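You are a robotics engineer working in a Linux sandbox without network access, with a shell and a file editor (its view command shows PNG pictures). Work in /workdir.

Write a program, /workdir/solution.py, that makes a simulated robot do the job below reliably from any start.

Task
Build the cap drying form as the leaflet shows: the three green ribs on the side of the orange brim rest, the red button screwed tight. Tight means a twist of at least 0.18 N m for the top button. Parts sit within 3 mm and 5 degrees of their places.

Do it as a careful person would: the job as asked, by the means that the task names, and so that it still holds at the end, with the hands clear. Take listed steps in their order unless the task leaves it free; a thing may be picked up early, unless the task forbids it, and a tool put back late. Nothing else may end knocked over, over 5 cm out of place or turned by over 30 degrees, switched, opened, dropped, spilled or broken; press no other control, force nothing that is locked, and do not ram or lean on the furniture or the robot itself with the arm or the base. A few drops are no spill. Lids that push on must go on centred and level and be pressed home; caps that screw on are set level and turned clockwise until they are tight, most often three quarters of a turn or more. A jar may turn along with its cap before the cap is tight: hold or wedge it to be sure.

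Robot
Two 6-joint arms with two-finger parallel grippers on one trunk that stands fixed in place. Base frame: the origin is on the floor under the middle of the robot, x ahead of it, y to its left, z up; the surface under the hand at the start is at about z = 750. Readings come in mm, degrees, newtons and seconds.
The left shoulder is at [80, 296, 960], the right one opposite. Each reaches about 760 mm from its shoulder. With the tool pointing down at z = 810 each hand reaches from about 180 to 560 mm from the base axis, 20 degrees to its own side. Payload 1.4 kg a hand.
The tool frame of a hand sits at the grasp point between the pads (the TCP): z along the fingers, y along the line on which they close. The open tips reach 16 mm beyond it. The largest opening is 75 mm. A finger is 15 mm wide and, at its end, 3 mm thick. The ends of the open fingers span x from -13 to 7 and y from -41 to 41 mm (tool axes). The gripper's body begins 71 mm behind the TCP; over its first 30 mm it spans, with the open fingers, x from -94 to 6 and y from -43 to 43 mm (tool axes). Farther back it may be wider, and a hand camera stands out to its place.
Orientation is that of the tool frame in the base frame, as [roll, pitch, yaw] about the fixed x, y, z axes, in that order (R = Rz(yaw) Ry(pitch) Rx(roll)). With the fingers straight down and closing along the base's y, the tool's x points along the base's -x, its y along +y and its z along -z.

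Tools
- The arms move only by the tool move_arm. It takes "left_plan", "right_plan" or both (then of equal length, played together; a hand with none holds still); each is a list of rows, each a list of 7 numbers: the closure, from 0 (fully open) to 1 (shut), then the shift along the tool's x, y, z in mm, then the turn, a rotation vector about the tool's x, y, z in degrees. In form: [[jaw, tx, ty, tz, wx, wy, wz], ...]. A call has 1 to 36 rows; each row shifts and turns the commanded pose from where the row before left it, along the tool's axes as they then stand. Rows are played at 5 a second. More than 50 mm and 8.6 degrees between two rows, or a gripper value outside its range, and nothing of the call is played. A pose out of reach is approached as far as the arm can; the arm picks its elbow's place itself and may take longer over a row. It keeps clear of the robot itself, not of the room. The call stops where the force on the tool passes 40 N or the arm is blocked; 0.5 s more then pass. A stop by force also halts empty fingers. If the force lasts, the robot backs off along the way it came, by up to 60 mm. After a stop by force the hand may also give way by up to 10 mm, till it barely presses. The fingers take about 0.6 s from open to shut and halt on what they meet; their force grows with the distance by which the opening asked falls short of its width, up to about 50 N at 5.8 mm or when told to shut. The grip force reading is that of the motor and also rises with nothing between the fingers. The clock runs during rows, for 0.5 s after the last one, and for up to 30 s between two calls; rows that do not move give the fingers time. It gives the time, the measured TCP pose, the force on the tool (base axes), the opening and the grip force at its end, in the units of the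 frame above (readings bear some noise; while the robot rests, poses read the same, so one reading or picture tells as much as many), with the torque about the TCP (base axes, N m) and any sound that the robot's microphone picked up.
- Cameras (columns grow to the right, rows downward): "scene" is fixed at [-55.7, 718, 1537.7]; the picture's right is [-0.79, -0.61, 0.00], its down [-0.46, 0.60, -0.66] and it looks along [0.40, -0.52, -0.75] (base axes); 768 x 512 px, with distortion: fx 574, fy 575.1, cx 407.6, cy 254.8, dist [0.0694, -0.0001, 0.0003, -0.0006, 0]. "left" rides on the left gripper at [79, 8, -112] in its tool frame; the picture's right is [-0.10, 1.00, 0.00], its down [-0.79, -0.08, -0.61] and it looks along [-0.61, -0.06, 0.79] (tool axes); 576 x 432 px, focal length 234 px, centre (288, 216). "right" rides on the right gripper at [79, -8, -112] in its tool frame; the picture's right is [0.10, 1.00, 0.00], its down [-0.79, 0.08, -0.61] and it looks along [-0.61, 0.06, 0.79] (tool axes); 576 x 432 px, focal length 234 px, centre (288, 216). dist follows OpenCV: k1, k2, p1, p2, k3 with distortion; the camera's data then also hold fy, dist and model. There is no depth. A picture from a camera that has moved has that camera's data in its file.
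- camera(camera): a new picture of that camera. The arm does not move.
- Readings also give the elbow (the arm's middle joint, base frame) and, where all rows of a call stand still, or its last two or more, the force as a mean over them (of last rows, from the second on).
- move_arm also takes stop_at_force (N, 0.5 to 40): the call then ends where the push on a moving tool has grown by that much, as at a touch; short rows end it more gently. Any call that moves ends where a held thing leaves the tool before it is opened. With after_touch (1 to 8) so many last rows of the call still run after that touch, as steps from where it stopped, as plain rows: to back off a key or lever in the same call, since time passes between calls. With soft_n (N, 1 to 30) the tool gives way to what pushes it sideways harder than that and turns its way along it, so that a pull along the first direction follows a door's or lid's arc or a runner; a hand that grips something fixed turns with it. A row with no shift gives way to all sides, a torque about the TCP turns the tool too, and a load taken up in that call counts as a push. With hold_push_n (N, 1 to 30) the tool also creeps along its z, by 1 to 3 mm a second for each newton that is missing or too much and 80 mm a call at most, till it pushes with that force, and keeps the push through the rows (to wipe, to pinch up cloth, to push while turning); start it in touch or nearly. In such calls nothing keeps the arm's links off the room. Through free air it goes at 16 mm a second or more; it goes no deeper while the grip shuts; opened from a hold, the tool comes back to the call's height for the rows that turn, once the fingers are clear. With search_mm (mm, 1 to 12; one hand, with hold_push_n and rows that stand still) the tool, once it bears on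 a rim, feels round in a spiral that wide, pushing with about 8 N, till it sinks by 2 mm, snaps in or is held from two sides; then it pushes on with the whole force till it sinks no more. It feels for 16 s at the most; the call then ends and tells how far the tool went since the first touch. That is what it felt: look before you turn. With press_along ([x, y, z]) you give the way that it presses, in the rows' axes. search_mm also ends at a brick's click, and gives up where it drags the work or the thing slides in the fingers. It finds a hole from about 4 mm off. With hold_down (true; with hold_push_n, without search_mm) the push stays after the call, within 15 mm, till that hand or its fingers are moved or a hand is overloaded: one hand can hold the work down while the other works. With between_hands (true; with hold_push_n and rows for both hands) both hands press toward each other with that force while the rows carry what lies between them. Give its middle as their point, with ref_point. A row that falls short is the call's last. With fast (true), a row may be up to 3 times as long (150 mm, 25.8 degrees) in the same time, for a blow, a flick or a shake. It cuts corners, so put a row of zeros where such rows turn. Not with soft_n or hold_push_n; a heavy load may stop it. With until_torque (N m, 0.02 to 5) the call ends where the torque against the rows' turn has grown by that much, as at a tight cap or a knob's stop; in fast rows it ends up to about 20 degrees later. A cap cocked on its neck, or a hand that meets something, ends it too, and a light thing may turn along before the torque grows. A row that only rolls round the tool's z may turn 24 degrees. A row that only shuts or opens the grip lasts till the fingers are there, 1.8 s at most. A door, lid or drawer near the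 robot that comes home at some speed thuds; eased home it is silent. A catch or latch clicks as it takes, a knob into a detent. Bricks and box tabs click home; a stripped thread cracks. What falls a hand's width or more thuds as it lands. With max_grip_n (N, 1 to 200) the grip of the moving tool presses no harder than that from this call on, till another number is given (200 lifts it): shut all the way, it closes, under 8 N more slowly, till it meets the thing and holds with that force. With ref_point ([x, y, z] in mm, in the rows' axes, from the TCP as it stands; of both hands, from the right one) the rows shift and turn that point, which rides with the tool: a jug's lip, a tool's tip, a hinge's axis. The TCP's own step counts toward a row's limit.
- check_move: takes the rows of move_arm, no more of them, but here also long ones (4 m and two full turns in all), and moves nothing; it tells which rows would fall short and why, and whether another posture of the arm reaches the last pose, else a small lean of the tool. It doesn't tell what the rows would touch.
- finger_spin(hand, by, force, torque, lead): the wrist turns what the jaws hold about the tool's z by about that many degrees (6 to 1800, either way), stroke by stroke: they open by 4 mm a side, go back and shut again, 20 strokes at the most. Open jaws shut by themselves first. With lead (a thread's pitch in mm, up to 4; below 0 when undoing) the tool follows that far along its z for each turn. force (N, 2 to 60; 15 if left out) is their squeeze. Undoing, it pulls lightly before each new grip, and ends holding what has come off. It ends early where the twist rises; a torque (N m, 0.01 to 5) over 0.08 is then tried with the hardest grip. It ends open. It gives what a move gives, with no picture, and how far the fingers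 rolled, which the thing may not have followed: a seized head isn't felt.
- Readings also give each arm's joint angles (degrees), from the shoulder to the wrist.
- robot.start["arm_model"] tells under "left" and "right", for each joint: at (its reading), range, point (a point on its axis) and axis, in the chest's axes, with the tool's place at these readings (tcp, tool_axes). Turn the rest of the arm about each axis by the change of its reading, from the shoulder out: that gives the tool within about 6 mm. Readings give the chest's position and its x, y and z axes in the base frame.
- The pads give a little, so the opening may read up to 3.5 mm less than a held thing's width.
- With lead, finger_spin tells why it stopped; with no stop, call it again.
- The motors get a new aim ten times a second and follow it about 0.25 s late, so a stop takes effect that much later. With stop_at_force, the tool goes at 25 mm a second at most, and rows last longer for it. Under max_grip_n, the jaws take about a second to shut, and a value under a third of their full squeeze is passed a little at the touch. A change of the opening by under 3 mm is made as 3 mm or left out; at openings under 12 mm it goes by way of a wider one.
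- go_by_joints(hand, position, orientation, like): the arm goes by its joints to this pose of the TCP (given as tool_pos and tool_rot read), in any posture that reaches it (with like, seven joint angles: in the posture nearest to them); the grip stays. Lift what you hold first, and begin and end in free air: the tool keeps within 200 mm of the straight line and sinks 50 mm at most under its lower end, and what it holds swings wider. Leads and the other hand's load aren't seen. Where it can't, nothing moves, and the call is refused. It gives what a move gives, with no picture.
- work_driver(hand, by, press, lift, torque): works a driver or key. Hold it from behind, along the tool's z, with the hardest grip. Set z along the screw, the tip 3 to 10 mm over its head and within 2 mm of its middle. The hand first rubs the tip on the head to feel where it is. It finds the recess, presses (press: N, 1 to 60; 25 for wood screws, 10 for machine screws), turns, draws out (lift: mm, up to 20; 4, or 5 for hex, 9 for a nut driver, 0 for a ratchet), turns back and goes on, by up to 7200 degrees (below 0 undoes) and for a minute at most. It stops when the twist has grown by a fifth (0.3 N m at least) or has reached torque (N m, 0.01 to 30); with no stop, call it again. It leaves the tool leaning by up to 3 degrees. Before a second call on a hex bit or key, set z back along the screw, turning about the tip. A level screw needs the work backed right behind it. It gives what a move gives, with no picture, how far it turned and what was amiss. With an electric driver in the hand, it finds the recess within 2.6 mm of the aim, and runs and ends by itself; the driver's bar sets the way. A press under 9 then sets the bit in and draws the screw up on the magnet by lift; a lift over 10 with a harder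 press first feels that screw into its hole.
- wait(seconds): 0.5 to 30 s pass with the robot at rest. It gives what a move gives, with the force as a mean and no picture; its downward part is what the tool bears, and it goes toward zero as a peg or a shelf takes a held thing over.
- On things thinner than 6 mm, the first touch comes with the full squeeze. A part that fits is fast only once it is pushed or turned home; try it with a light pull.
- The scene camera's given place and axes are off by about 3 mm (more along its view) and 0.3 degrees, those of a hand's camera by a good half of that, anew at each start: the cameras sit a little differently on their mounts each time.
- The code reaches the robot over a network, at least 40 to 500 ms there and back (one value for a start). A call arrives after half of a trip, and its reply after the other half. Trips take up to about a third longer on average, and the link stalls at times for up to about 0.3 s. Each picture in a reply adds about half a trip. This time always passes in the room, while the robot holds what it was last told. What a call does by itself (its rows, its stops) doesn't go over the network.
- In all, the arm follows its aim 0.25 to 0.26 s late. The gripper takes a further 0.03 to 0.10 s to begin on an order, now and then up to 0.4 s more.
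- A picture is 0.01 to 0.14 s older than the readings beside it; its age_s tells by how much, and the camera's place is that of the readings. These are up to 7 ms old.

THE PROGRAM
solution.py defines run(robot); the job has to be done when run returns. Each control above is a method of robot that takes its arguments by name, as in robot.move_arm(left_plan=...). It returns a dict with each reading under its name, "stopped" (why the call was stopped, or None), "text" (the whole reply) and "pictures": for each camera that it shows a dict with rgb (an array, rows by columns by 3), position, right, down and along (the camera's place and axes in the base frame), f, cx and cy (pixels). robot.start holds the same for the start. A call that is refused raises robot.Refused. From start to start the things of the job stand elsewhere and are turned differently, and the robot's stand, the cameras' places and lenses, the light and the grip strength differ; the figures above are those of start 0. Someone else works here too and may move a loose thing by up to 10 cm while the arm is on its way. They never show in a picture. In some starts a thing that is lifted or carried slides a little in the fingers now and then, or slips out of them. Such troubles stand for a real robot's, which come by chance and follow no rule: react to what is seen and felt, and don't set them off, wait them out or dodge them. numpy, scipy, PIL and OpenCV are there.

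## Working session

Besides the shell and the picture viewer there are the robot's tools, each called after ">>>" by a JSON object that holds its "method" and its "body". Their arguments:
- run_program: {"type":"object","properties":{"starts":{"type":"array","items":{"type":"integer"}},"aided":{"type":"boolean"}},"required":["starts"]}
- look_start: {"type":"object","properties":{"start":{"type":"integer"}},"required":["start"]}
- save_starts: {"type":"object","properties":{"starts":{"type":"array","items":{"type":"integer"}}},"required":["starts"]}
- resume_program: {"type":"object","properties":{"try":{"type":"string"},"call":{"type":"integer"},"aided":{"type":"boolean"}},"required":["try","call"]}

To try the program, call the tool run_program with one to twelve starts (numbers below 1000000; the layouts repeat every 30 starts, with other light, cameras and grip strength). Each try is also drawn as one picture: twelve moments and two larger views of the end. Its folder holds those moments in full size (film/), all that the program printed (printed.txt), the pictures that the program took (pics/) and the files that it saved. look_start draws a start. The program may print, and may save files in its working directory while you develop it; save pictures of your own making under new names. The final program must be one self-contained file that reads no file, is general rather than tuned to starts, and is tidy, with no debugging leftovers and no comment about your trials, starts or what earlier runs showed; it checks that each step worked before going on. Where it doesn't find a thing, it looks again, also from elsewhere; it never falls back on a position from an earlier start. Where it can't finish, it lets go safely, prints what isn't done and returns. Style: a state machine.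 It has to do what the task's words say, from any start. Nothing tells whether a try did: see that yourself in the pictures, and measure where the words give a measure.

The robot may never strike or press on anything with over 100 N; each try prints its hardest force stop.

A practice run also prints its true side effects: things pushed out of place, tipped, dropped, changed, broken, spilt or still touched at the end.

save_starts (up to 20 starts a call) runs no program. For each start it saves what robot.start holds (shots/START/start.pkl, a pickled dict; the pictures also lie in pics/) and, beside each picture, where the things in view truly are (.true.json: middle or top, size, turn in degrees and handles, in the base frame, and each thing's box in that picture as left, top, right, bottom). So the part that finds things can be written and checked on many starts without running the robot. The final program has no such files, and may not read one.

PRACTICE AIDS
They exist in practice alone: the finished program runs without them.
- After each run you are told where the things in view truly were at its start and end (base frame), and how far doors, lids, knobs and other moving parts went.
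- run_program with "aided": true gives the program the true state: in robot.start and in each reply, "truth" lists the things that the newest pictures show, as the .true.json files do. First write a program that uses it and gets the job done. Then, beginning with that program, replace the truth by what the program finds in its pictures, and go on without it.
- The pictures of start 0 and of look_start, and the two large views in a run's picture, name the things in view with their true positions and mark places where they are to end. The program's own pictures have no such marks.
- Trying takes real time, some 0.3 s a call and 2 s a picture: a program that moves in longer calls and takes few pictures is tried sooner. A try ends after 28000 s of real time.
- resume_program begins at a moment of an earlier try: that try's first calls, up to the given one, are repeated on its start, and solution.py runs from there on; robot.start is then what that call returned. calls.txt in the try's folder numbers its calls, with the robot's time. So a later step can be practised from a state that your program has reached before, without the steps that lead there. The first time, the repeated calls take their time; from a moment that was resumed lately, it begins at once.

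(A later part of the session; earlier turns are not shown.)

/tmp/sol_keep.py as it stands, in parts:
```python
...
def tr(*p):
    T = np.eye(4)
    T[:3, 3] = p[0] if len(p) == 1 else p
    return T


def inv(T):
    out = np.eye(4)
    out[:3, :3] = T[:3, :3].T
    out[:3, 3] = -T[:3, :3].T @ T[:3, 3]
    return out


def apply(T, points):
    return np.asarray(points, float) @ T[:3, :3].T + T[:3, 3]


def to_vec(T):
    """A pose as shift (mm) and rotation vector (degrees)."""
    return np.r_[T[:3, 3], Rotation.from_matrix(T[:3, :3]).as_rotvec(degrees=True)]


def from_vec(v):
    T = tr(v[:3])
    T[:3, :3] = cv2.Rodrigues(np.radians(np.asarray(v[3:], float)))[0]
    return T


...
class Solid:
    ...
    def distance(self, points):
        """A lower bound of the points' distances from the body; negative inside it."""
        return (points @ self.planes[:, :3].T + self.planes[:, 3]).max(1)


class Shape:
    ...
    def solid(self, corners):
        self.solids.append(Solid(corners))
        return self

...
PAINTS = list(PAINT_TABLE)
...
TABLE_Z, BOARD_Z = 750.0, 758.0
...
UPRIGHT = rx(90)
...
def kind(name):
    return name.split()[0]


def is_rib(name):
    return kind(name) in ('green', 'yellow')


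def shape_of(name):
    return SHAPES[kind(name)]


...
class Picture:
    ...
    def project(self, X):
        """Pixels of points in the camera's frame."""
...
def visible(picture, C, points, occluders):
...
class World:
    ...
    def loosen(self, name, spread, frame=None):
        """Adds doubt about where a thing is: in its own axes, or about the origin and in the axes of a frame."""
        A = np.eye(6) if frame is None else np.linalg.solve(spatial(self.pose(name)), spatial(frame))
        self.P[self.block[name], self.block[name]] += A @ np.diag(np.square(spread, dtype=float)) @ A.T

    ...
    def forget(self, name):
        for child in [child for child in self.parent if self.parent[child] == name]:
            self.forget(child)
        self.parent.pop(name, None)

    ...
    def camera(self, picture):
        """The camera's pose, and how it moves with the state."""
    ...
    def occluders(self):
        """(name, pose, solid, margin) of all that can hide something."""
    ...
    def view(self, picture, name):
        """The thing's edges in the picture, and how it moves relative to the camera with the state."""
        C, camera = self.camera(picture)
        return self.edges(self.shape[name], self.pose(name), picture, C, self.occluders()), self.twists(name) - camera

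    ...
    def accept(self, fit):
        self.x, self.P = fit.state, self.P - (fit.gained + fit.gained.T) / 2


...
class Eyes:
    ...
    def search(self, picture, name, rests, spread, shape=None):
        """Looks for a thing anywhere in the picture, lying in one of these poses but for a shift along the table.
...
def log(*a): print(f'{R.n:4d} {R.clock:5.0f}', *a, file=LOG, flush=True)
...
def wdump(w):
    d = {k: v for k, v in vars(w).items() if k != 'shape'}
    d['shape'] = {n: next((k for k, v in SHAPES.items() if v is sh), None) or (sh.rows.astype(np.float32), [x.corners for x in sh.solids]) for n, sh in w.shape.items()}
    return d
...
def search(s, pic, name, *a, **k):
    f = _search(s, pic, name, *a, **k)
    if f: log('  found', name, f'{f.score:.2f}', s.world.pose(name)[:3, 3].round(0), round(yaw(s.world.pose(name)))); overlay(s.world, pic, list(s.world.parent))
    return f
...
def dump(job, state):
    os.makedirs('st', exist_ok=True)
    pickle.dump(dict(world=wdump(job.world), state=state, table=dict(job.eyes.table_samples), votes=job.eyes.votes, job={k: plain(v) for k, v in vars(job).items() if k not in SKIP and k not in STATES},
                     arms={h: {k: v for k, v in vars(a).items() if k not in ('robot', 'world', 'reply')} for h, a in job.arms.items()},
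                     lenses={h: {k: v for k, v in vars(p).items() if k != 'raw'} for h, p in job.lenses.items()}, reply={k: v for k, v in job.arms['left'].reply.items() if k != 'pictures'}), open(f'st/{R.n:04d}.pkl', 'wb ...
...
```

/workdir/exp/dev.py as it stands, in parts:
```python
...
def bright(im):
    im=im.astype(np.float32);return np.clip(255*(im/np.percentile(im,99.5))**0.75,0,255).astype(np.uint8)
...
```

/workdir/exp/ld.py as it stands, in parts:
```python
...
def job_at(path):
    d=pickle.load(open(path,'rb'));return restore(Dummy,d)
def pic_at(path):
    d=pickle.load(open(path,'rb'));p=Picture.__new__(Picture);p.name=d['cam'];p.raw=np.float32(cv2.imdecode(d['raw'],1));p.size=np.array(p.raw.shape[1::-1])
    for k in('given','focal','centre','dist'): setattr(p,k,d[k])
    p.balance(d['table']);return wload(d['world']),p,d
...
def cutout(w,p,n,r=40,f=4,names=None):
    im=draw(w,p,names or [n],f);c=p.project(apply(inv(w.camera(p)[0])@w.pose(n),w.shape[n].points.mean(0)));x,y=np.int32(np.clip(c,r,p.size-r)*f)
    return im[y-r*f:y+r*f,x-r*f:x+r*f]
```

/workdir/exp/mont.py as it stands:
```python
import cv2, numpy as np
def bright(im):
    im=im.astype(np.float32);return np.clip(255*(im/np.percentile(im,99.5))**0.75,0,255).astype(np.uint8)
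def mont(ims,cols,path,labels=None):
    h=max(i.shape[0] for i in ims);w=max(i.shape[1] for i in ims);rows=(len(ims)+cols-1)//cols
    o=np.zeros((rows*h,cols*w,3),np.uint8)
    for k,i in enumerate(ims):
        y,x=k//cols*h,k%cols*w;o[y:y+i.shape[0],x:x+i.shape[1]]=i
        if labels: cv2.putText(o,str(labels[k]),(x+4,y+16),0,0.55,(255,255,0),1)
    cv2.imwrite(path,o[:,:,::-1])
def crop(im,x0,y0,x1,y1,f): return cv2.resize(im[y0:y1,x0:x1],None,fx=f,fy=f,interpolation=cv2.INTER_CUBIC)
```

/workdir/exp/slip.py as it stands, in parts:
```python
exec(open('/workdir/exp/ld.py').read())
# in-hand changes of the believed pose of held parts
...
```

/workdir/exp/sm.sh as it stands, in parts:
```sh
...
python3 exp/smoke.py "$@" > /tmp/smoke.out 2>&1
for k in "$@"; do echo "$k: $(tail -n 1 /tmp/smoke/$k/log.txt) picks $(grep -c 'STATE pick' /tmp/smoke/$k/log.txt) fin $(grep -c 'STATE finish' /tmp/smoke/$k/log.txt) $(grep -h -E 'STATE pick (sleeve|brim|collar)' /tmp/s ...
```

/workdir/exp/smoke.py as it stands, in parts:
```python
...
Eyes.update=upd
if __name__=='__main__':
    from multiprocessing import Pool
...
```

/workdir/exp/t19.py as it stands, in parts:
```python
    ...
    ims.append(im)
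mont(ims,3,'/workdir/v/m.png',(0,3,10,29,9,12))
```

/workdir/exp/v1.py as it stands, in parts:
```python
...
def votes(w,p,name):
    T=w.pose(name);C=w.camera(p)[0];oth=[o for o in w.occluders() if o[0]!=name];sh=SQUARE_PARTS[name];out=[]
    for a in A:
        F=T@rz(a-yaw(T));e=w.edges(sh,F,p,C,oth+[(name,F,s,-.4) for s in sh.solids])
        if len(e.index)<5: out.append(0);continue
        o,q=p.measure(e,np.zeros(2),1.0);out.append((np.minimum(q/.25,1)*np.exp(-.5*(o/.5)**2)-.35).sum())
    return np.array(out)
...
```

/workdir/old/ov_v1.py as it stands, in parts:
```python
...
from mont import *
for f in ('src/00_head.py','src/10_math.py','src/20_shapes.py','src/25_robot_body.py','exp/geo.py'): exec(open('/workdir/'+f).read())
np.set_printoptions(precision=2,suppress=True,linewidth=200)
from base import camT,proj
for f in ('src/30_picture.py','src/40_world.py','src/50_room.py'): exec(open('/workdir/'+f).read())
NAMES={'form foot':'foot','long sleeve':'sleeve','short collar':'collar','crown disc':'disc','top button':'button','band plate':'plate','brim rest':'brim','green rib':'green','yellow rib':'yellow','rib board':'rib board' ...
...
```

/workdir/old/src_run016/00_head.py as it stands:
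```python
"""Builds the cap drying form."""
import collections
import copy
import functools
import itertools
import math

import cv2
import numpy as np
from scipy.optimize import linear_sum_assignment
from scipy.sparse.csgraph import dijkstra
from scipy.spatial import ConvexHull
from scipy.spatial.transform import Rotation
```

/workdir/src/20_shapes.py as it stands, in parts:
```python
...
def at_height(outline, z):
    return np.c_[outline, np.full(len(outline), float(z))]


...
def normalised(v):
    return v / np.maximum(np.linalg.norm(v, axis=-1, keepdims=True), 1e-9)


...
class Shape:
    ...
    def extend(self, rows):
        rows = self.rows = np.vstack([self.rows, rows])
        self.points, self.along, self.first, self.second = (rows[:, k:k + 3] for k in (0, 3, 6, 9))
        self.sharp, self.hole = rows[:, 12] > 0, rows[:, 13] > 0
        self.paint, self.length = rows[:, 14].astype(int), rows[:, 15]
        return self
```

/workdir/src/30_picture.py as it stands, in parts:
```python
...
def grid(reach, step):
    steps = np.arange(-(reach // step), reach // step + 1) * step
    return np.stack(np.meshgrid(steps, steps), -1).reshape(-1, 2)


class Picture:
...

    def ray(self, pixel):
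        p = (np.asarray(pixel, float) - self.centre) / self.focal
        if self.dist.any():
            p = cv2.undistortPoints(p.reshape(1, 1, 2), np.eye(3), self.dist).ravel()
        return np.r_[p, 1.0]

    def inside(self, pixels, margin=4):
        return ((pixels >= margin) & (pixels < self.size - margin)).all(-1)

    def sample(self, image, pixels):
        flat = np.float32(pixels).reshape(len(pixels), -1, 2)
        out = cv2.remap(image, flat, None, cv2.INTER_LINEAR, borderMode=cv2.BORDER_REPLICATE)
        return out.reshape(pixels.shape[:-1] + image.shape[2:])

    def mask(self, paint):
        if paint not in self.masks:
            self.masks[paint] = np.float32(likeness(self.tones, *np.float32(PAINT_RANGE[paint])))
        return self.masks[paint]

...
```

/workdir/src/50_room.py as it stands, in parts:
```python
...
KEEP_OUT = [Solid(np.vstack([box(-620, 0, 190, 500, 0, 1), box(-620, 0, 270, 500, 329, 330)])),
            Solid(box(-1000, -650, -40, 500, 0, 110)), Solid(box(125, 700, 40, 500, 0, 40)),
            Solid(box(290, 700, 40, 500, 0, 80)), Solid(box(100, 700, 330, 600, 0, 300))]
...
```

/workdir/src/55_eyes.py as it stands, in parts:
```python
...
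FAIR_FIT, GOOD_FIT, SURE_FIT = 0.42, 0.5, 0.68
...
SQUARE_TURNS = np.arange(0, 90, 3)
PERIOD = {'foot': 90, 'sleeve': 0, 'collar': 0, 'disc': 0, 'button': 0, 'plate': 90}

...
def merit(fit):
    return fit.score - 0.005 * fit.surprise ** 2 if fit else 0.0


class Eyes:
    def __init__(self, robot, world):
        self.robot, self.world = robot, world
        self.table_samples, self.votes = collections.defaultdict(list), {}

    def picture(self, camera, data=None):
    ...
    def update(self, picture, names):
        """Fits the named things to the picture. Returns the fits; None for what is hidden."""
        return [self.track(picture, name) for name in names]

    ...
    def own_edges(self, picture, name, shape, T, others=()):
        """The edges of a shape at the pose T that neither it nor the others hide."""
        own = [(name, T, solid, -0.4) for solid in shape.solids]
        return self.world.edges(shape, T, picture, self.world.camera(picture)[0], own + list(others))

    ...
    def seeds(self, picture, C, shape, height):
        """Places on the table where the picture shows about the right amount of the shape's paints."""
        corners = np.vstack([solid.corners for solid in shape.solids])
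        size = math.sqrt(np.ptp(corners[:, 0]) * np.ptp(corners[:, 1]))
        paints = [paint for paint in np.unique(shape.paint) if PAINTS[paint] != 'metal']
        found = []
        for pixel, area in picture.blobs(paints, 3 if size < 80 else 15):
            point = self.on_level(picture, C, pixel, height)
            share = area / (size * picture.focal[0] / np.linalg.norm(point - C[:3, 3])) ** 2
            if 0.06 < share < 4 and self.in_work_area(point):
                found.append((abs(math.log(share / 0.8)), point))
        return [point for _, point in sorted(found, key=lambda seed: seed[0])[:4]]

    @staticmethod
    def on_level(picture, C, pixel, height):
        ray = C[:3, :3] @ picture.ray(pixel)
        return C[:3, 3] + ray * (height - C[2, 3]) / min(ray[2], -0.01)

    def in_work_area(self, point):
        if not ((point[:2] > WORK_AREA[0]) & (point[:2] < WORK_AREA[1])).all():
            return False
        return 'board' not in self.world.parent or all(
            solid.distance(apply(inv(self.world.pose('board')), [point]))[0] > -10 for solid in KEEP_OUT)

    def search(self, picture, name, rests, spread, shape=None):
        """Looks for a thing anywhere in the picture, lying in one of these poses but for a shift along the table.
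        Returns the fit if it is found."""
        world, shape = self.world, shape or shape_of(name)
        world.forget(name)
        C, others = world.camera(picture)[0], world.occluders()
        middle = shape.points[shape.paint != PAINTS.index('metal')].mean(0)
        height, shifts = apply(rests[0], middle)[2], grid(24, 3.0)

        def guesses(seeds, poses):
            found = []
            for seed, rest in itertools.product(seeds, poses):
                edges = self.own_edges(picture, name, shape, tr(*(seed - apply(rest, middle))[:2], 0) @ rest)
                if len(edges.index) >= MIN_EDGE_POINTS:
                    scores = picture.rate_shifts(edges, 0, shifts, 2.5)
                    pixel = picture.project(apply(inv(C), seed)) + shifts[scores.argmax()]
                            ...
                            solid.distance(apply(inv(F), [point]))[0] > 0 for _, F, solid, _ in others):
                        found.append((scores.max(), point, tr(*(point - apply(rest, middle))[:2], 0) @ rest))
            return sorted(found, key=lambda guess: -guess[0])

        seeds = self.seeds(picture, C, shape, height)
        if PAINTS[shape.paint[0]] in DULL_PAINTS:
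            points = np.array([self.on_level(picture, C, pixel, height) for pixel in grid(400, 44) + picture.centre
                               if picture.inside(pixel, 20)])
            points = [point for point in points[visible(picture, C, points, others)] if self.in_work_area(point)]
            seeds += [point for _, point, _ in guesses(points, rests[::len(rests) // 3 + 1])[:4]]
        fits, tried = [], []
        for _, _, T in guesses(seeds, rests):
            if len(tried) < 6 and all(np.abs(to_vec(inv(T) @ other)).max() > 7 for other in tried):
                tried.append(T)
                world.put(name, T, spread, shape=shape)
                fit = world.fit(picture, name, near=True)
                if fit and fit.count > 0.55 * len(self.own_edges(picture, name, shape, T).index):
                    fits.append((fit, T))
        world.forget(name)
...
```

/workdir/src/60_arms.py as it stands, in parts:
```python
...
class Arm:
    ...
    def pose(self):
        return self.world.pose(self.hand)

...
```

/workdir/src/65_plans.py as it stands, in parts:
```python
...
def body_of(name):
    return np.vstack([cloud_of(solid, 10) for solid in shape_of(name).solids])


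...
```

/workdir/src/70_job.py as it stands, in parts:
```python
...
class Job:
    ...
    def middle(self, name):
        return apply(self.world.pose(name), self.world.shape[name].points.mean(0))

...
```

>>> {"method": "run_program", "body": {"starts": [3,14,15,16], "aided": true}}

```text
start 3: the program ran to its end; ended at 458 s after 166 calls; force stops 0; side effects: none; picture: runs/021_start3/film.png
truly, at the start (base frame, mm): form foot middle [328.0, 127.0, 864.0], turned -61.0 degrees; long sleeve middle [503.0, -38.0, 783.0], turned -90.0 degrees; brim rest middle [240.0, 406.0, 775.0], turned 15.0 degrees; short collar middle [453.0, -208.0, 766.0], turned -23.0 degrees; band plate middle [447.0, 369.0, 776.0], turned -90.0 degrees; crown disc middle [440.0, -139.0, 763.0], turned -54.0 degrees; green rib middle [218.0, -69.0, 811.0], turned -90.0 degrees; green rib middle [263.0, -69.0, 811.0], turned -90.0 degrees; green rib middle [308.0, -69.0, 811.0], turned -90.0 degrees; yellow rib middle [353.0, -69.0, 811.0], turned -90.0 degrees; yellow rib middle [218.0, -169.0, 811.0], turned -90.0 degrees; yellow rib middle [263.0, -169.0, 811.0], turned -90.0 degrees; yellow rib middle [308.0, -169.0, 811.0], turned -90.0 degrees; yellow rib middle [353.0, -169.0, 811.0], turned -90.0 degrees; top button middle [394.0, -61.0, 767.0], turned 63.0 degrees; rib board middle [360.0, -120.0, 760.0], turned -90.0 degrees
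truly, at the end (base frame, mm): form foot middle [328.0, 127.0, 864.0], turned -61.0 degrees; long sleeve middle [465.0, 68.0, 763.0], turned -108.0 degrees; brim rest middle [233.0, 399.0, 775.0], turned 15.0 degrees; short collar middle [451.0, -206.0, 766.0], turned -24.0 degrees; band plate middle [447.0, 369.0, 776.0], turned -90.0 degrees; crown disc middle [440.0, -139.0, 763.0], turned -54.0 degrees; green rib middle [191.0, 16.0, 758.0], turned -159.0 degrees; green rib middle [243.0, 42.0, 758.0], turned -158.0 degrees; green rib middle [307.0, -69.0, 811.0], turned -90.0 degrees; yellow rib middle [360.0, -7.0, 781.0], turned -93.0 degrees; yellow rib middle [217.0, -169.0, 811.0], turned -90.0 degrees; yellow rib middle [263.0, -154.0, 796.0], turned -91.0 degrees; yellow rib middle [307.0, -169.0, 811.0], turned -90.0 degrees; yellow rib middle [352.0, -169.0, 811.0], turned -90.0 degrees; top button middle [395.0, -59.0, 767.0], turned 63.0 degrees; plate board middle [378.0, 369.0, 754.0], turned -90.0 degrees
stopped by dev
end at call 166 clock 457.4 cpu 23

start 14: the program ran to its end; ended at 495 s after 169 calls; force stops 0; side effects: none; picture: runs/021_start14/film.png
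truly, at the start (base frame, mm): form foot middle [475.0, 121.0, 864.0], turned -179.0 degrees; long sleeve middle [553.0, -38.0, 783.0], turned -90.0 degrees; brim rest middle [301.0, 322.0, 775.0], turned 175.0 degrees; short collar middle [453.0, -211.0, 766.0], turned -98.0 degrees; band plate middle [489.0, 349.0, 776.0], turned -72.0 degrees; crown disc middle [559.0, -169.0, 763.0], turned -48.0 degrees; green rib middle [268.0, -69.0, 811.0], turned -90.0 degrees; green rib middle [313.0, -69.0, 811.0], turned -90.0 degrees; green rib middle [358.0, -69.0, 811.0], turned -90.0 degrees; yellow rib middle [403.0, -69.0, 811.0], turned -90.0 degrees; yellow rib middle [268.0, -169.0, 811.0], turned -90.0 degrees; yellow rib middle [313.0, -169.0, 811.0], turned -90.0 degrees; yellow rib middle [358.0, -169.0, 811.0], turned -90.0 degrees; yellow rib middle [403.0, -169.0, 811.0], turned -90.0 degrees; top button middle [468.0, -90.0, 767.0], turned 55.0 degrees; rib board middle [410.0, -120.0, 760.0], turned -90.0 degrees
truly, at the end (base frame, mm): form foot middle [475.0, 121.0, 864.0], turned -179.0 degrees; long sleeve middle [511.0, -75.0, 771.0], turned -55.0 degrees; brim rest middle [300.0, 301.0, 775.0], turned 174.0 degrees; short collar middle [451.0, -211.0, 766.0], turned -117.0 degrees; band plate middle [489.0, 349.0, 776.0], turned -72.0 degrees; crown disc middle [559.0, -169.0, 763.0], turned -48.0 degrees; green rib middle [264.0, -68.0, 811.0], turned -91.0 degrees; green rib middle [321.0, -24.0, 767.0], turned -56.0 degrees; green rib middle [368.0, -69.0, 811.0], turned -90.0 degrees; yellow rib middle [402.0, -6.0, 781.0], turned -88.0 degrees; yellow rib middle [402.0, -154.0, 796.0], turned -90.0 degrees; top button middle [475.0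, -94.0, 767.0], turned 53.0 degrees; plate board middle [433.0, 370.0, 754.0], turned -90.0 degrees; lint roller roll middle [522.0, -507.0, 776.0], turned to 0.0 degrees (shut 0.0, open 360.0); cap brush middle [509.0, -328.0, 766.0], turned -62.0 degrees; lint roller middle [515.0, -558.0, 776.0], turned 82.0 degrees
truly, parts that move: lint roller roll turns from 0 (shut) to 360 (open) degrees: 0 at the start, 0 to 0 on the way, 0 at the end
stopped by dev
end at call 169 clock 494.1 cpu 23

start 15: the program ran to its end; ended at 376 s after 143 calls; force stops 0; side effects: none; picture: runs/021_start15/film.png
truly, at the start (base frame, mm): form foot middle [441.0, 209.0, 864.0], turned -142.0 degrees; long sleeve middle [545.0, 39.0, 783.0], turned 117.0 degrees; brim rest middle [359.0, 470.0, 775.0], turned -164.0 degrees; short collar middle [603.0, 6.0, 766.0], turned -90.0 degrees; band plate middle [552.0, 481.0, 776.0], turned 90.0 degrees; crown disc middle [565.0, -48.0, 763.0], turned -90.0 degrees; green rib middle [318.0, 32.0, 811.0], turned -90.0 degrees; green rib middle [363.0, 32.0, 811.0], turned -90.0 degrees; green rib middle [408.0, 32.0, 811.0], turned -90.0 degrees; yellow rib middle [453.0, 32.0, 811.0], turned -90.0 degrees; yellow rib middle [318.0, -68.0, 811.0], turned -90.0 degrees; yellow rib middle [363.0, -68.0, 811.0], turned -90.0 degrees; yellow rib middle [408.0, -68.0, 811.0], turned -90.0 degrees; yellow rib middle [453.0, -68.0, 811.0], turned -90.0 degrees; top button middle [507.0, -29.0, 767.0], turned -97.0 degrees; rib board middle [460.0, -20.0, 760.0], turned -90.0 degrees
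truly, at the end (base frame, mm): form foot middle [441.0, 209.0, 864.0], turned -142.0 degrees; long sleeve middle [494.0, 23.0, 783.0], turned 121.0 degrees; brim rest middle [353.0, 457.0, 775.0], turned -166.0 degrees; short collar middle [607.0, 9.0, 766.0], turned -87.0 degrees; band plate middle [552.0, 481.0, 776.0], turned 90.0 degrees; crown disc middle [565.0, -48.0, 763.0], turned -90.0 degrees; green rib middle [261.0, 123.0, 753.0], turned -137.0 degrees; green rib middle [367.0, 32.0, 811.0], turned -88.0 degrees; green rib middle [408.0, 32.0, 811.0], turned -90.0 degrees; yellow rib middle [482.0, 99.0, 765.0], turned -29.0 degrees; yellow rib middle [318.0, -68.0, 811.0], turned -90.0 degrees; yellow rib middle [352.0, 17.0, 783.0], turned -47.0 degrees; yellow rib middle [408.0, -68.0, 811.0], turned -90.0 degrees; yellow rib middle [453.0, -68.0, 811.0], turned -90.0 degrees; top button middle [495.0, -30.0, 767.0], turned -97.0 degrees; plate board middle [464.0, 449.0, 754.0], turned -88.0 degrees
stopped by dev
end at call 143 clock 375.0 cpu 23

start 16: the program ran to its end; ended at 435 s after 165 calls; force stops 0; side effects: none; picture: runs/021_start16/film.png
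truly, at the start (base frame, mm): form foot middle [559.0, 81.0, 864.0], turned -102.0 degrees; long sleeve middle [577.0, -93.0, 783.0], turned -42.0 degrees; brim rest middle [325.0, 313.0, 775.0], turned 48.0 degrees; short collar middle [603.0, -144.0, 766.0], turned -90.0 degrees; band plate middle [530.0, 301.0, 776.0], turned -92.0 degrees; crown disc middle [604.0, -232.0, 763.0], turned 173.0 degrees; green rib middle [318.0, -119.0, 811.0], turned -90.0 degrees; green rib middle [363.0, -119.0, 811.0], turned -90.0 degrees; green rib middle [408.0, -119.0, 811.0], turned -90.0 degrees; yellow rib middle [453.0, -119.0, 811.0], turned -90.0 degrees; yellow rib middle [318.0, -219.0, 811.0], turned -90.0 degrees; yellow rib middle [363.0, -219.0, 811.0], turned -90.0 degrees; yellow rib middle [408.0, -219.0, 811.0], turned -90.0 degrees; yellow rib middle [453.0, -219.0, 811.0], turned -90.0 degrees; top button middle [508.0, -186.0, 767.0], turned -81.0 degrees; rib board middle [460.0, -170.0, 760.0], turned -90.0 degrees
truly, at the end (base frame, mm): form foot middle [559.0, 81.0, 864.0], turned -102.0 degrees; long sleeve middle [553.0, -107.0, 783.0], turned -45.0 degrees; brim rest middle [330.0, 305.0, 775.0], turned 46.0 degrees; short collar middle [601.0, -144.0, 766.0], turned -89.0 degrees; band plate middle [530.0, 301.0, 776.0], turned -92.0 degrees; crown disc middle [604.0, -232.0, 763.0], turned 173.0 degrees; green rib middle [318.0, -119.0, 811.0], turned -90.0 degrees; green rib middle [354.0, -26.0, 775.0], turned -91.0 degrees; green rib middle [407.0, -119.0, 811.0], turned -87.0 degrees; yellow rib middle [489.0, -24.0, 757.0], turned 19.0 degrees; yellow rib middle [363.0, -219.0, 811.0], turned -90.0 degrees; yellow rib middle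 [408.0, -219.0, 811.0], turned -90.0 degrees; yellow rib middle [452.0, -150.0, 774.0], turned 3.0 degrees; top button middle [509.0, -184.0, 767.0], turned -81.0 degrees; plate board middle [461.0, 304.0, 754.0], turned -92.0 degrees; box lid middle [613.0, 558.0, 850.0], turned -88.0 degrees
stopped by dev
end at call 165 clock 433.9 cpu 22
```

```bash
cd /workdir; export OMP_NUM_THREADS=1 OPENBLAS_NUM_THREADS=1; cat > exp/dr.py <<'E'
exec(open('/workdir/exp/ld.py').read())
import re
def drops(pattern='021'):
    for d in sorted(glob.glob(f'/workdir/runs/{pattern}_start*')):
        L=open(d+'/log.txt').read().split('\n');cur=None
        for l in L:
            if ' DROP ' in l: cur=dict(dir=d,n=int(l[:4]),name=re.search(r'DROP (.*?) \[',l)[1],pics=[])
            elif cur and ' see ' in l: cur['pics'].append(int(l[:4]))
            elif cur and ' TRUTH ' in l: cur['truth']=eval(l[l.index('['):]);yield cur;cur=None
if __name__=='__main__':
    ims=[];lab=[]
    for c in drops():
        if not (is_rib(c['name']) or c['name']=='sleeve'): continue
        j=job_at(f"{c['dir']}/st/{c['n']:04d}.pkl");m=j.middle(c['name']);m[2]=780
        w,p,d=pic_at(f"{c['dir']}/w/{c['pics'][1]:04d}.pkl")
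        px=p.project(apply(inv(w.camera(p)[0]),m));r=100;x,y=np.int32(np.clip(px,r,p.size-r))
        ims.append(cv2.resize(bright(p.raw)[y-r:y+r,x-r:x+r],None,fx=1.5,fy=1.5,interpolation=cv2.INTER_CUBIC));lab.append(f"{c['dir'][-2:]} {c['name']} {c['pics'][1]}")
    mont(ims,4,'/workdir/v/m.png',lab)
E
python3 exp/dr.py
```

```text
(no output)
```

View /workdir/v/m.png

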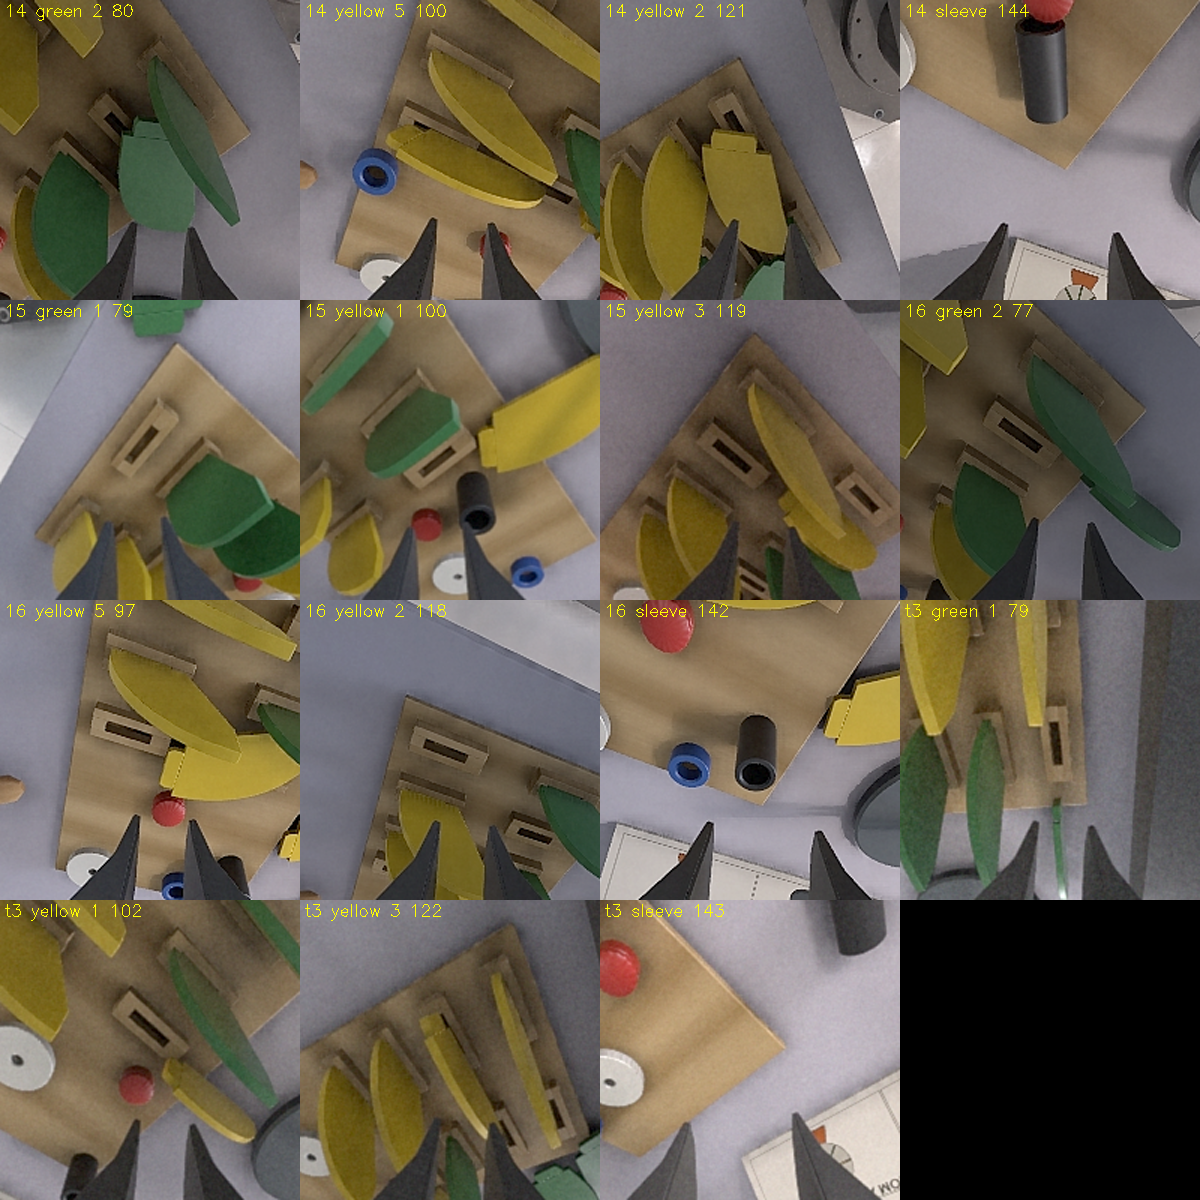

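```bash
cd /workdir; export OMP_NUM_THREADS=1 OPENBLAS_NUM_THREADS=1; cp -r src old/src_020; cat src/00_head.py
python3 - <<'E'
s=open('src/30_picture.py').read()
old=s[s.index("    def ray(self, pixel):"):s.index("    def inside(")]
new='''    def on_level(self, C, pixels, height):
        """Where the rays through these pixels, from the camera at C, meet a level."""
        p = (np.asarray(pixels, float) - self.centre) / self.focal
        if self.dist.any():
            p = cv2.undistortPoints(p.reshape(-1, 1, 2), np.eye(3), self.dist).reshape(p.shape)
        rays = p @ C[:3, :2].T + C[:3, 2]
        return C[:3, 3] + rays * (height - C[2, 3]) / np.minimum(rays[..., 2:], -0.01)

'''
open('src/30_picture.py','w').write(s.replace(old,new))
s=open('src/55_eyes.py').read()
old=s[s.index("    @staticmethod\n    def on_level"):s.index("    def in_work_area")]
s=s.replace(old,'').replace('self.on_level(picture, C,','picture.on_level(C,')
old=s[s.index("            points = np.array([picture.on_level"):s.index("            points = [point for point in points[visible")]
s=s.replace(old,'''            pixels = grid(400, 44) + picture.centre
            points = picture.on_level(C, pixels[picture.inside(pixels, 20)], height)
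''')
old=s[s.index("        fits, tried = [], []"):]
new='''        return self.confirm(picture, name, [T for _, _, T in guesses(seeds, rests)], spread, shape, 0.55)

    def confirm(self, picture, name, poses, spread, shape, share):
        """Fits a thing from the first few distinct ones of these poses, if this share of it is in view.
        Takes in the best fit and returns it, if that is sure."""
        world, fits, tried = self.world, [], []

        def put(T):
            world.put(name, T, np.zeros(6), shape=shape)
            world.loosen(name, spread, tr(apply(T, shape.middle)))

        for T in poses:
            if len(tried) < 6 and all(np.abs(to_vec(inv(T) @ other)).max() > 7 for other in tried):
                tried.append(T)
                put(T)
                fit = world.fit(picture, name, near=True)
                if fit and fit.count > share * len(self.own_edges(picture, name, shape, T).index):
                    fits.append((fit, T))
        world.forget(name)
        fit, T = max(fits, key=lambda entry: merit(entry[0]), default=(None, None))
        if fit is None or fit.score < SURE_FIT:
            return None
        put(T)
        world.accept(fit)
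        self.votes.pop(name, None)
        return fit

    def evidence(self, picture, name):
        """Per pixel: 1 where a rib's paint shows and no known thing explains it, -1 where it surely isn't, else 0."""
        C, bodies = self.world.camera(picture)[0], self.world.occluders()
        bodies += [('room', self.world.pose('board'), solid, 0) for solid in KEEP_OUT[:1]]
        points = picture.on_level(C, np.indices(picture.size).T.reshape(-1, 2), TABLE_Z)
        bare = visible(picture, C, points, [body for body in bodies if body[0] != 'board'])
        alone = visible(picture, C, points, [(*body[:3], 2.5) for body in bodies if kind(body[0]) in (kind(name), 'room')])
        shown = picture.mask(PAINTS.index(kind(name)))
        return np.float32(shown * alone.reshape(shown.shape) - (1 - shown) * bare.reshape(shown.shape))

    def search_rib(self, picture, name, place):
        """Looks for a rib that has fallen near a place and may lie in any way, with the help of earlier pictures."""
        self.world.forget(name)
        views = self.views[name]
        views.append(View(picture, self.world.camera(picture)[0], cv2.GaussianBlur(self.evidence(picture, name), (0, 0), 1.5)))
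        if len(views) < 2:
            return None
        return self.confirm(picture, name, silhouette_poses(views[-4:], name, place), [3, 3, 3, 4, 4, 4], shape_of(name), 0.4)


def silhouette_poses(views, name, place):
    """The poses of a rib, the likeliest first, that fill the patches of its paint in these views."""
    random, middle = np.random.default_rng(0), shape_of(name).middle
    body = 0.94 * (body_of(name)[::2] - middle)

    def support(view, points):
        pixels = view.picture.project(apply(inv(view.camera), points))
        return view.picture.sample(view.evidence, pixels) * view.picture.inside(pixels)

    def rate(turns_, centres):
        R = turns_.as_matrix()
        points = body @ R.transpose(0, 2, 1) + centres[:, None]
        facing = [np.abs((R[:, :, 1] * normalised(view.camera[:3, 3] - centres)).sum(1)) for view in views]
        return (sum(support(view, points).mean(1) * (0.1 + share) for view, share in zip(views, facing))
                - 0.02 * (TABLE_Z - 1 - points[..., 2].min(1)).clip(0))

    spots = np.array([at_height(grid(FALL_REACH, 8) + place[:2], TABLE_Z + up) for up in range(3, 150, 6)])
    spots = spots.reshape(-1, 3)[np.argsort(-sum(support(view, spots) for view in views).ravel())[:300]]
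    turns_, centres = Rotation.random(15000, random), np.resize(spots, (15000, 3))
    best = np.argsort(-rate(turns_, centres))[:120]
    for step in np.geomspace(12, 0.7, 24):
        parents = np.repeat(best, 16)
        change = random.normal(0, step, (len(parents), 6)) * (np.arange(len(parents)) % 16 > 0)[:, None]
        turns_, centres = Rotation.from_rotvec(1.5 * change[:, 3:], True) * turns_[parents], centres[parents] + change[:, :3] / 2
        scores = rate(turns_, centres)
        best = scores.reshape(-1, 16).argmax(1) + 16 * np.arange(len(best))
    best = best[np.argsort(-scores[best])]
    return [from_vec(np.r_[centres[k], turns_[k].as_rotvec(True)]) @ tr(-middle) for k in best
            if scores[k] > max(0.85 * scores.max(), 0.3)]
'''
s=s.replace(old,new)
s=s.replace("self.table_samples, self.votes = collections.defaultdict(list), {}","self.table_samples, self.views, self.votes = collections.defaultdict(list), collections.defaultdict(list), {}")
s=s.replace("PERIOD = {","FALL_REACH = 220\nView = collections.namedtuple('View', 'picture camera evidence')\nPERIOD = {")
s=s.replace("        middle = shape.points[shape.paint != PAINTS.index('metal')].mean(0)\n","        middle = shape.middle\n")
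open('src/55_eyes.py','w').write(s)
s=open('src/20_shapes.py').read()
s=s.replace("""        self.paint, self.length = rows[:, 14].astype(int), rows[:, 15]
        return self
""","""        self.paint, self.length = rows[:, 14].astype(int), rows[:, 15]
        return self

    @property
    def middle(self):
        return self.points[self.paint != PAINTS.index('metal')].mean(0)
""")
open('src/20_shapes.py','w').write(s)
E
cat > exp/t24.py <<'E'
exec(open('/workdir/exp/dr.py').read().split("if __name__")[0])
ims=[];lab=[];out=[]
use=[int(a) for a in sys.argv[1]]
cases=[c for c in drops() if is_rib(c['name'])]
for c in cases:
    j=job_at(f"{c['dir']}/st/{c['n']:04d}.pkl");c['m']=j.middle(c['name']);c['use']=[c['pics'][k if k<3 else -1] for k in use if k==3 or k<len(c['pics'])-1]
cases.append(dict(dir='/workdir/runs/020_start42',name='green 1',m=np.array([265,83,900.]),use=[247,269,293],truth=[('',[311,148,759])]))
for c in cases:
    eyes=Eyes(None,None);n=c['name'];t=time.time()
    for k in c['use']:
        w,p,d=pic_at(f"{c['dir']}/w/{k:04d}.pkl");eyes.world=w;eyes.update(p,['board']);w.forget(n)
        if k!=c['use'][-1]: eyes.views[n].append(View(p,w.camera(p)[0],cv2.GaussianBlur(eyes.evidence(p,n),(0,0),1.5)))
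    f=eyes.search_rib(p,n,c['m'])
    if not f:
        P=silhouette_poses(eyes.views[n],n,c['m'])
        if P: w.put(n,P[0],np.zeros(6))
    if n in w.parent:
        T=w.pose(n);mid=apply(T,[52.2,0,40.5]);e=min((np.subtract(mid,t[1]) for t in c['truth']),key=np.linalg.norm)
        print(c['dir'][-2:],n,f and (round(f.score,2),f.count),mid.round(),e.round(1),'normal z',T[2,1].round(2),'low',apply(T,body_of(n))[:,2].min().round(1),round(time.time()-t,1))
        ims.append(cutout(w,p,n,60,2.5 and 2));lab.append(f"{c['dir'][-2:]} {n} {bool(f)}")
        out.append((c['dir'],n,wdump(w),bool(f)))
    else: print(c['dir'][-2:],n,'none')
mont(ims,5,'/workdir/v/m.png',lab);pickle.dump(out,open('/tmp/fallen.pkl','wb'))
E
python3 exp/t24.py 321
```

```text
"""Builds the cap drying form."""
import collections
import contextlib
import copy
import functools
import itertools
import math

import cv2
import numpy as np
from scipy.optimize import linear_sum_assignment
from scipy.sparse.csgraph import dijkstra
from scipy.spatial import ConvexHull
from scipy.spatial.transform import Rotation

14 green 2 (0.69, 71) [319. -34. 769.] [ 0.   2.7 -1. ] normal z -0.95 low 748.3 4.6
14 yellow 5 None [ 413. -154.  774.] [ 11.3   0.5 -22.3] normal z -0.13 low 747.4 5.8
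14 yellow 2 (0.7, 79) [ 286. -135.  775.] [-1.6  0.   1.4] normal z -0.99 low 769.5 4.3
15 green 1 (0.7, 63) [260. 124. 757.] [-1.2  0.9  3.6] normal z 1.0 low 752.2 4.5
15 yellow 1 (0.75, 81) [487. 106. 757.] [ 4.8  6.2 -8.1] normal z -1.0 low 752.1 4.9
15 yellow 3 (0.76, 42) [354.  20. 780.] [ 1.9  2.7 -2.6] normal z -0.39 low 756.2 4.5
16 green 2 (0.93, 60) [354. -24. 773.] [ 0.2  1.9 -1.9] normal z -0.01 low 748.0 4.5
16 yellow 5 None [ 455. -151.  765.] [ 3.2 -1.1 -8.8] normal z -0.92 low 747.7 5.7
16 yellow 2 None [ 458. -152.  763.] [  6.2  -1.5 -11.3] normal z -0.94 low 747.9 5.1
t3 green 1 none
t3 yellow 1 (0.82, 71) [361.  -5. 778.] [ 0.8  1.7 -2.6] normal z -0.01 low 748.9 4.6
t3 yellow 3 (0.77, 44) [ 267. -149.  781.] [  4.1   5.  -14.5] normal z -0.05 low 756.0 4.0
42 green 1 (0.79, 92) [309. 149. 759.] [-1.7  0.8  0. ] normal z -0.98 low 750.1 3.7
```

View /workdir/v/m.png

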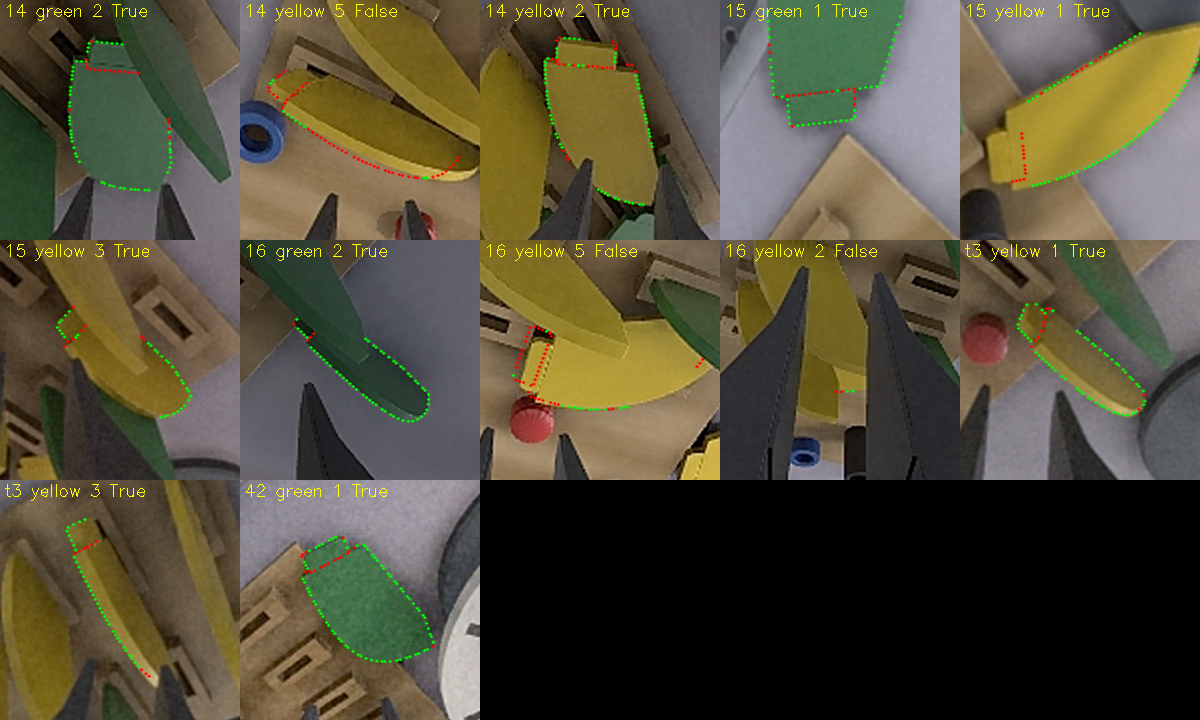

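```bash
cd /workdir; export OMP_NUM_THREADS=1 OPENBLAS_NUM_THREADS=1; cat > exp/t25.py <<'E'
exec(open('/workdir/exp/dr.py').read().split("if __name__")[0])
ims=[];lab=[]
cases=[c for c in drops() if is_rib(c['name'])]
for i in map(int,sys.argv[1:]):
    c=cases[i];j=job_at(f"{c['dir']}/st/{c['n']:04d}.pkl");m=j.middle(c['name']);m[2]=780;n=c['name'];eyes=Eyes(None,None)
    for k in c['pics'][1:]:
        w,p,d=pic_at(f"{c['dir']}/w/{k:04d}.pkl");eyes.world=w;f=eyes.update(p,['board'])[0];w.forget(n)
        e=eyes.evidence(p,n);px=p.project(apply(inv(w.camera(p)[0]),m));r=100;x,y=np.int32(np.clip(px,r,p.size-r))
        ims+=[bright(p.raw)[y-r:y+r,x-r:x+r],np.uint8(127+127*e[y-r:y+r,x-r:x+r,None]*np.ones(3))];lab+=[f"{k} {p.name} {f and round(f.score,2)}",'']
mont(ims,6,'/workdir/v/m.png',lab)
E
python3 exp/t25.py 1 4 7 11
```

```text
(no output)
```

View /workdir/v/m.png

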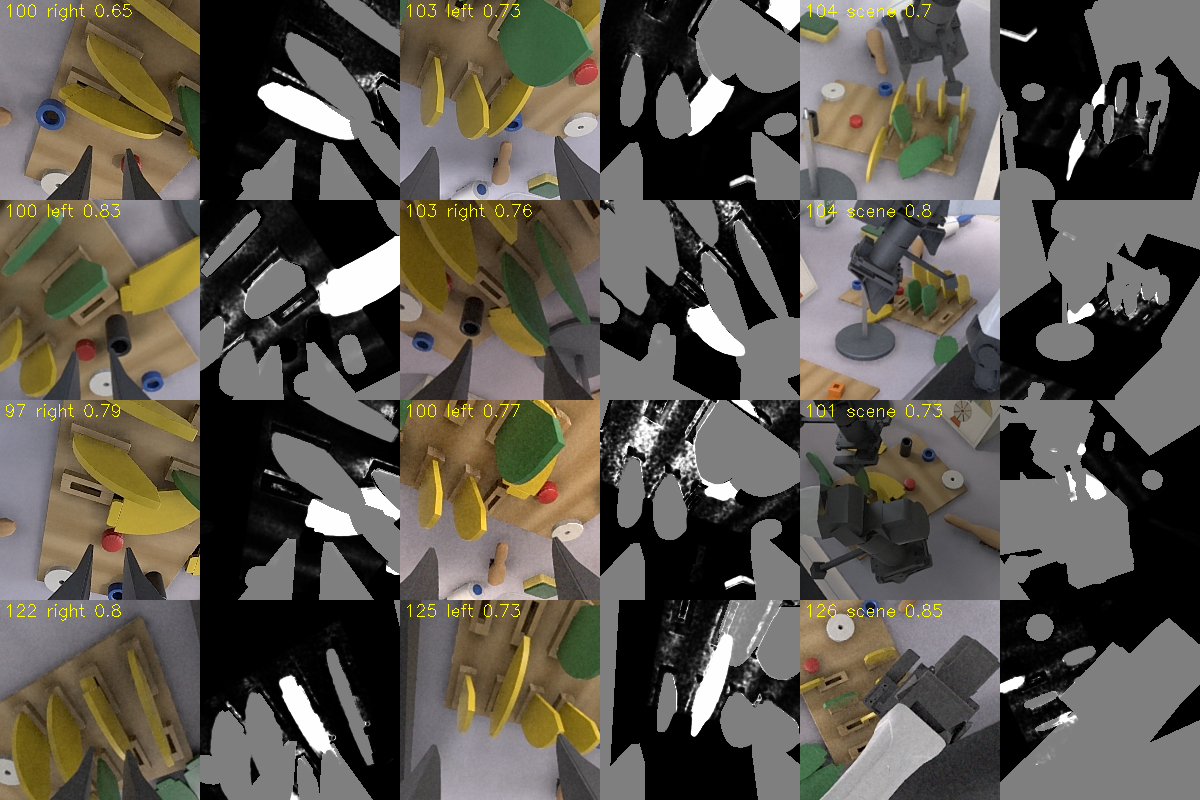

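```bash
cd /workdir; export OMP_NUM_THREADS=1 OPENBLAS_NUM_THREADS=1
python3 - <<'E'
s=open('src/55_eyes.py').read()
old=s[s.index("    random, middle = np.random.default_rng(0), shape_of(name).middle"):s.index("    spots = np.array([at_height")]
new='''    random, middle = np.random.default_rng(0), shape_of(name).middle
    body = apply(UPRIGHT, np.c_[grid(98, 7), np.resize([-2.6, 2.6], 29 ** 2)])
    body = body[np.min([solid.distance(body) for solid in shape_of(name).solids], 0) < 0] - middle

    def support(view, points):
        pixels = view.picture.project(apply(inv(view.camera), points))
        return view.picture.sample(view.evidence, pixels) * view.picture.inside(pixels)

    def rate(turns_, centres):
        R = turns_.as_matrix()
        points = body @ R.transpose(0, 2, 1) + centres[:, None]
        scores = -0.02 * (TABLE_Z - points[..., 2].min(1)).clip(0)
        for view in views:
            sight = (view.camera[:3, 3] - centres) / np.linalg.norm(view.camera[:3, 3] - np.r_[place[:2], TABLE_Z])
            area = (0.1 + np.abs((R[:, :, 1] * normalised(sight)).sum(1))) / (sight * sight).sum(1)
            scores += area * support(view, points).mean(1)
        return scores

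'''
s=s.replace(old,new)
open('src/55_eyes.py','w').write(s)
E
python3 exp/t24.py 321
```

```text
14 green 2 (0.74, 67) [317. -36. 772.] [-2.1  0.8  1.9] normal z -0.95 low 751.3 4.9
14 yellow 5 None [ 403. -160.  795.] [ 0.9 -5.7 -0.7] normal z 0.08 low 761.5 6.0
14 yellow 2 (0.69, 90) [ 286. -136.  778.] [-2.5 -1.   3.9] normal z -1.0 low 772.1 4.4
15 green 1 (0.7, 63) [260. 124. 756.] [-1.1  0.6  3.2] normal z 1.0 low 750.5 4.8
15 yellow 1 None [478.  98. 769.] [-3.7 -2.5  3.7] normal z -0.99 low 760.7 6.3
15 yellow 3 None [354.  15. 785.] [ 1.7 -2.4  1.6] normal z -0.59 low 759.0 6.0
16 green 2 (0.69, 57) [352. -20. 779.] [-2.3  5.9  3.8] normal z 0.01 low 745.6 5.1
16 yellow 5 None [ 440. -168.  797.] [-11.7 -17.6  23.4] normal z 0.82 low 766.7 6.5
16 yellow 2 None [ 451. -162.  781.] [ -1.3 -11.6   7. ] normal z 0.85 low 761.7 5.9
t3 green 1 None [221.   4. 793.] [ -1.2 -14.8  18. ] normal z 0.06 low 747.8 6.0
t3 yellow 1 (0.83, 78) [358.  -9. 786.] [-2.4 -2.   5.2] normal z 0.02 low 754.9 5.1
t3 yellow 3 None [ 267. -152.  783.] [  4.1   2.2 -13.4] normal z -0.27 low 753.0 5.7
42 green 1 (0.77, 93) [308. 149. 761.] [-2.7  1.   1.6] normal z -0.98 low 752.5 4.2
```

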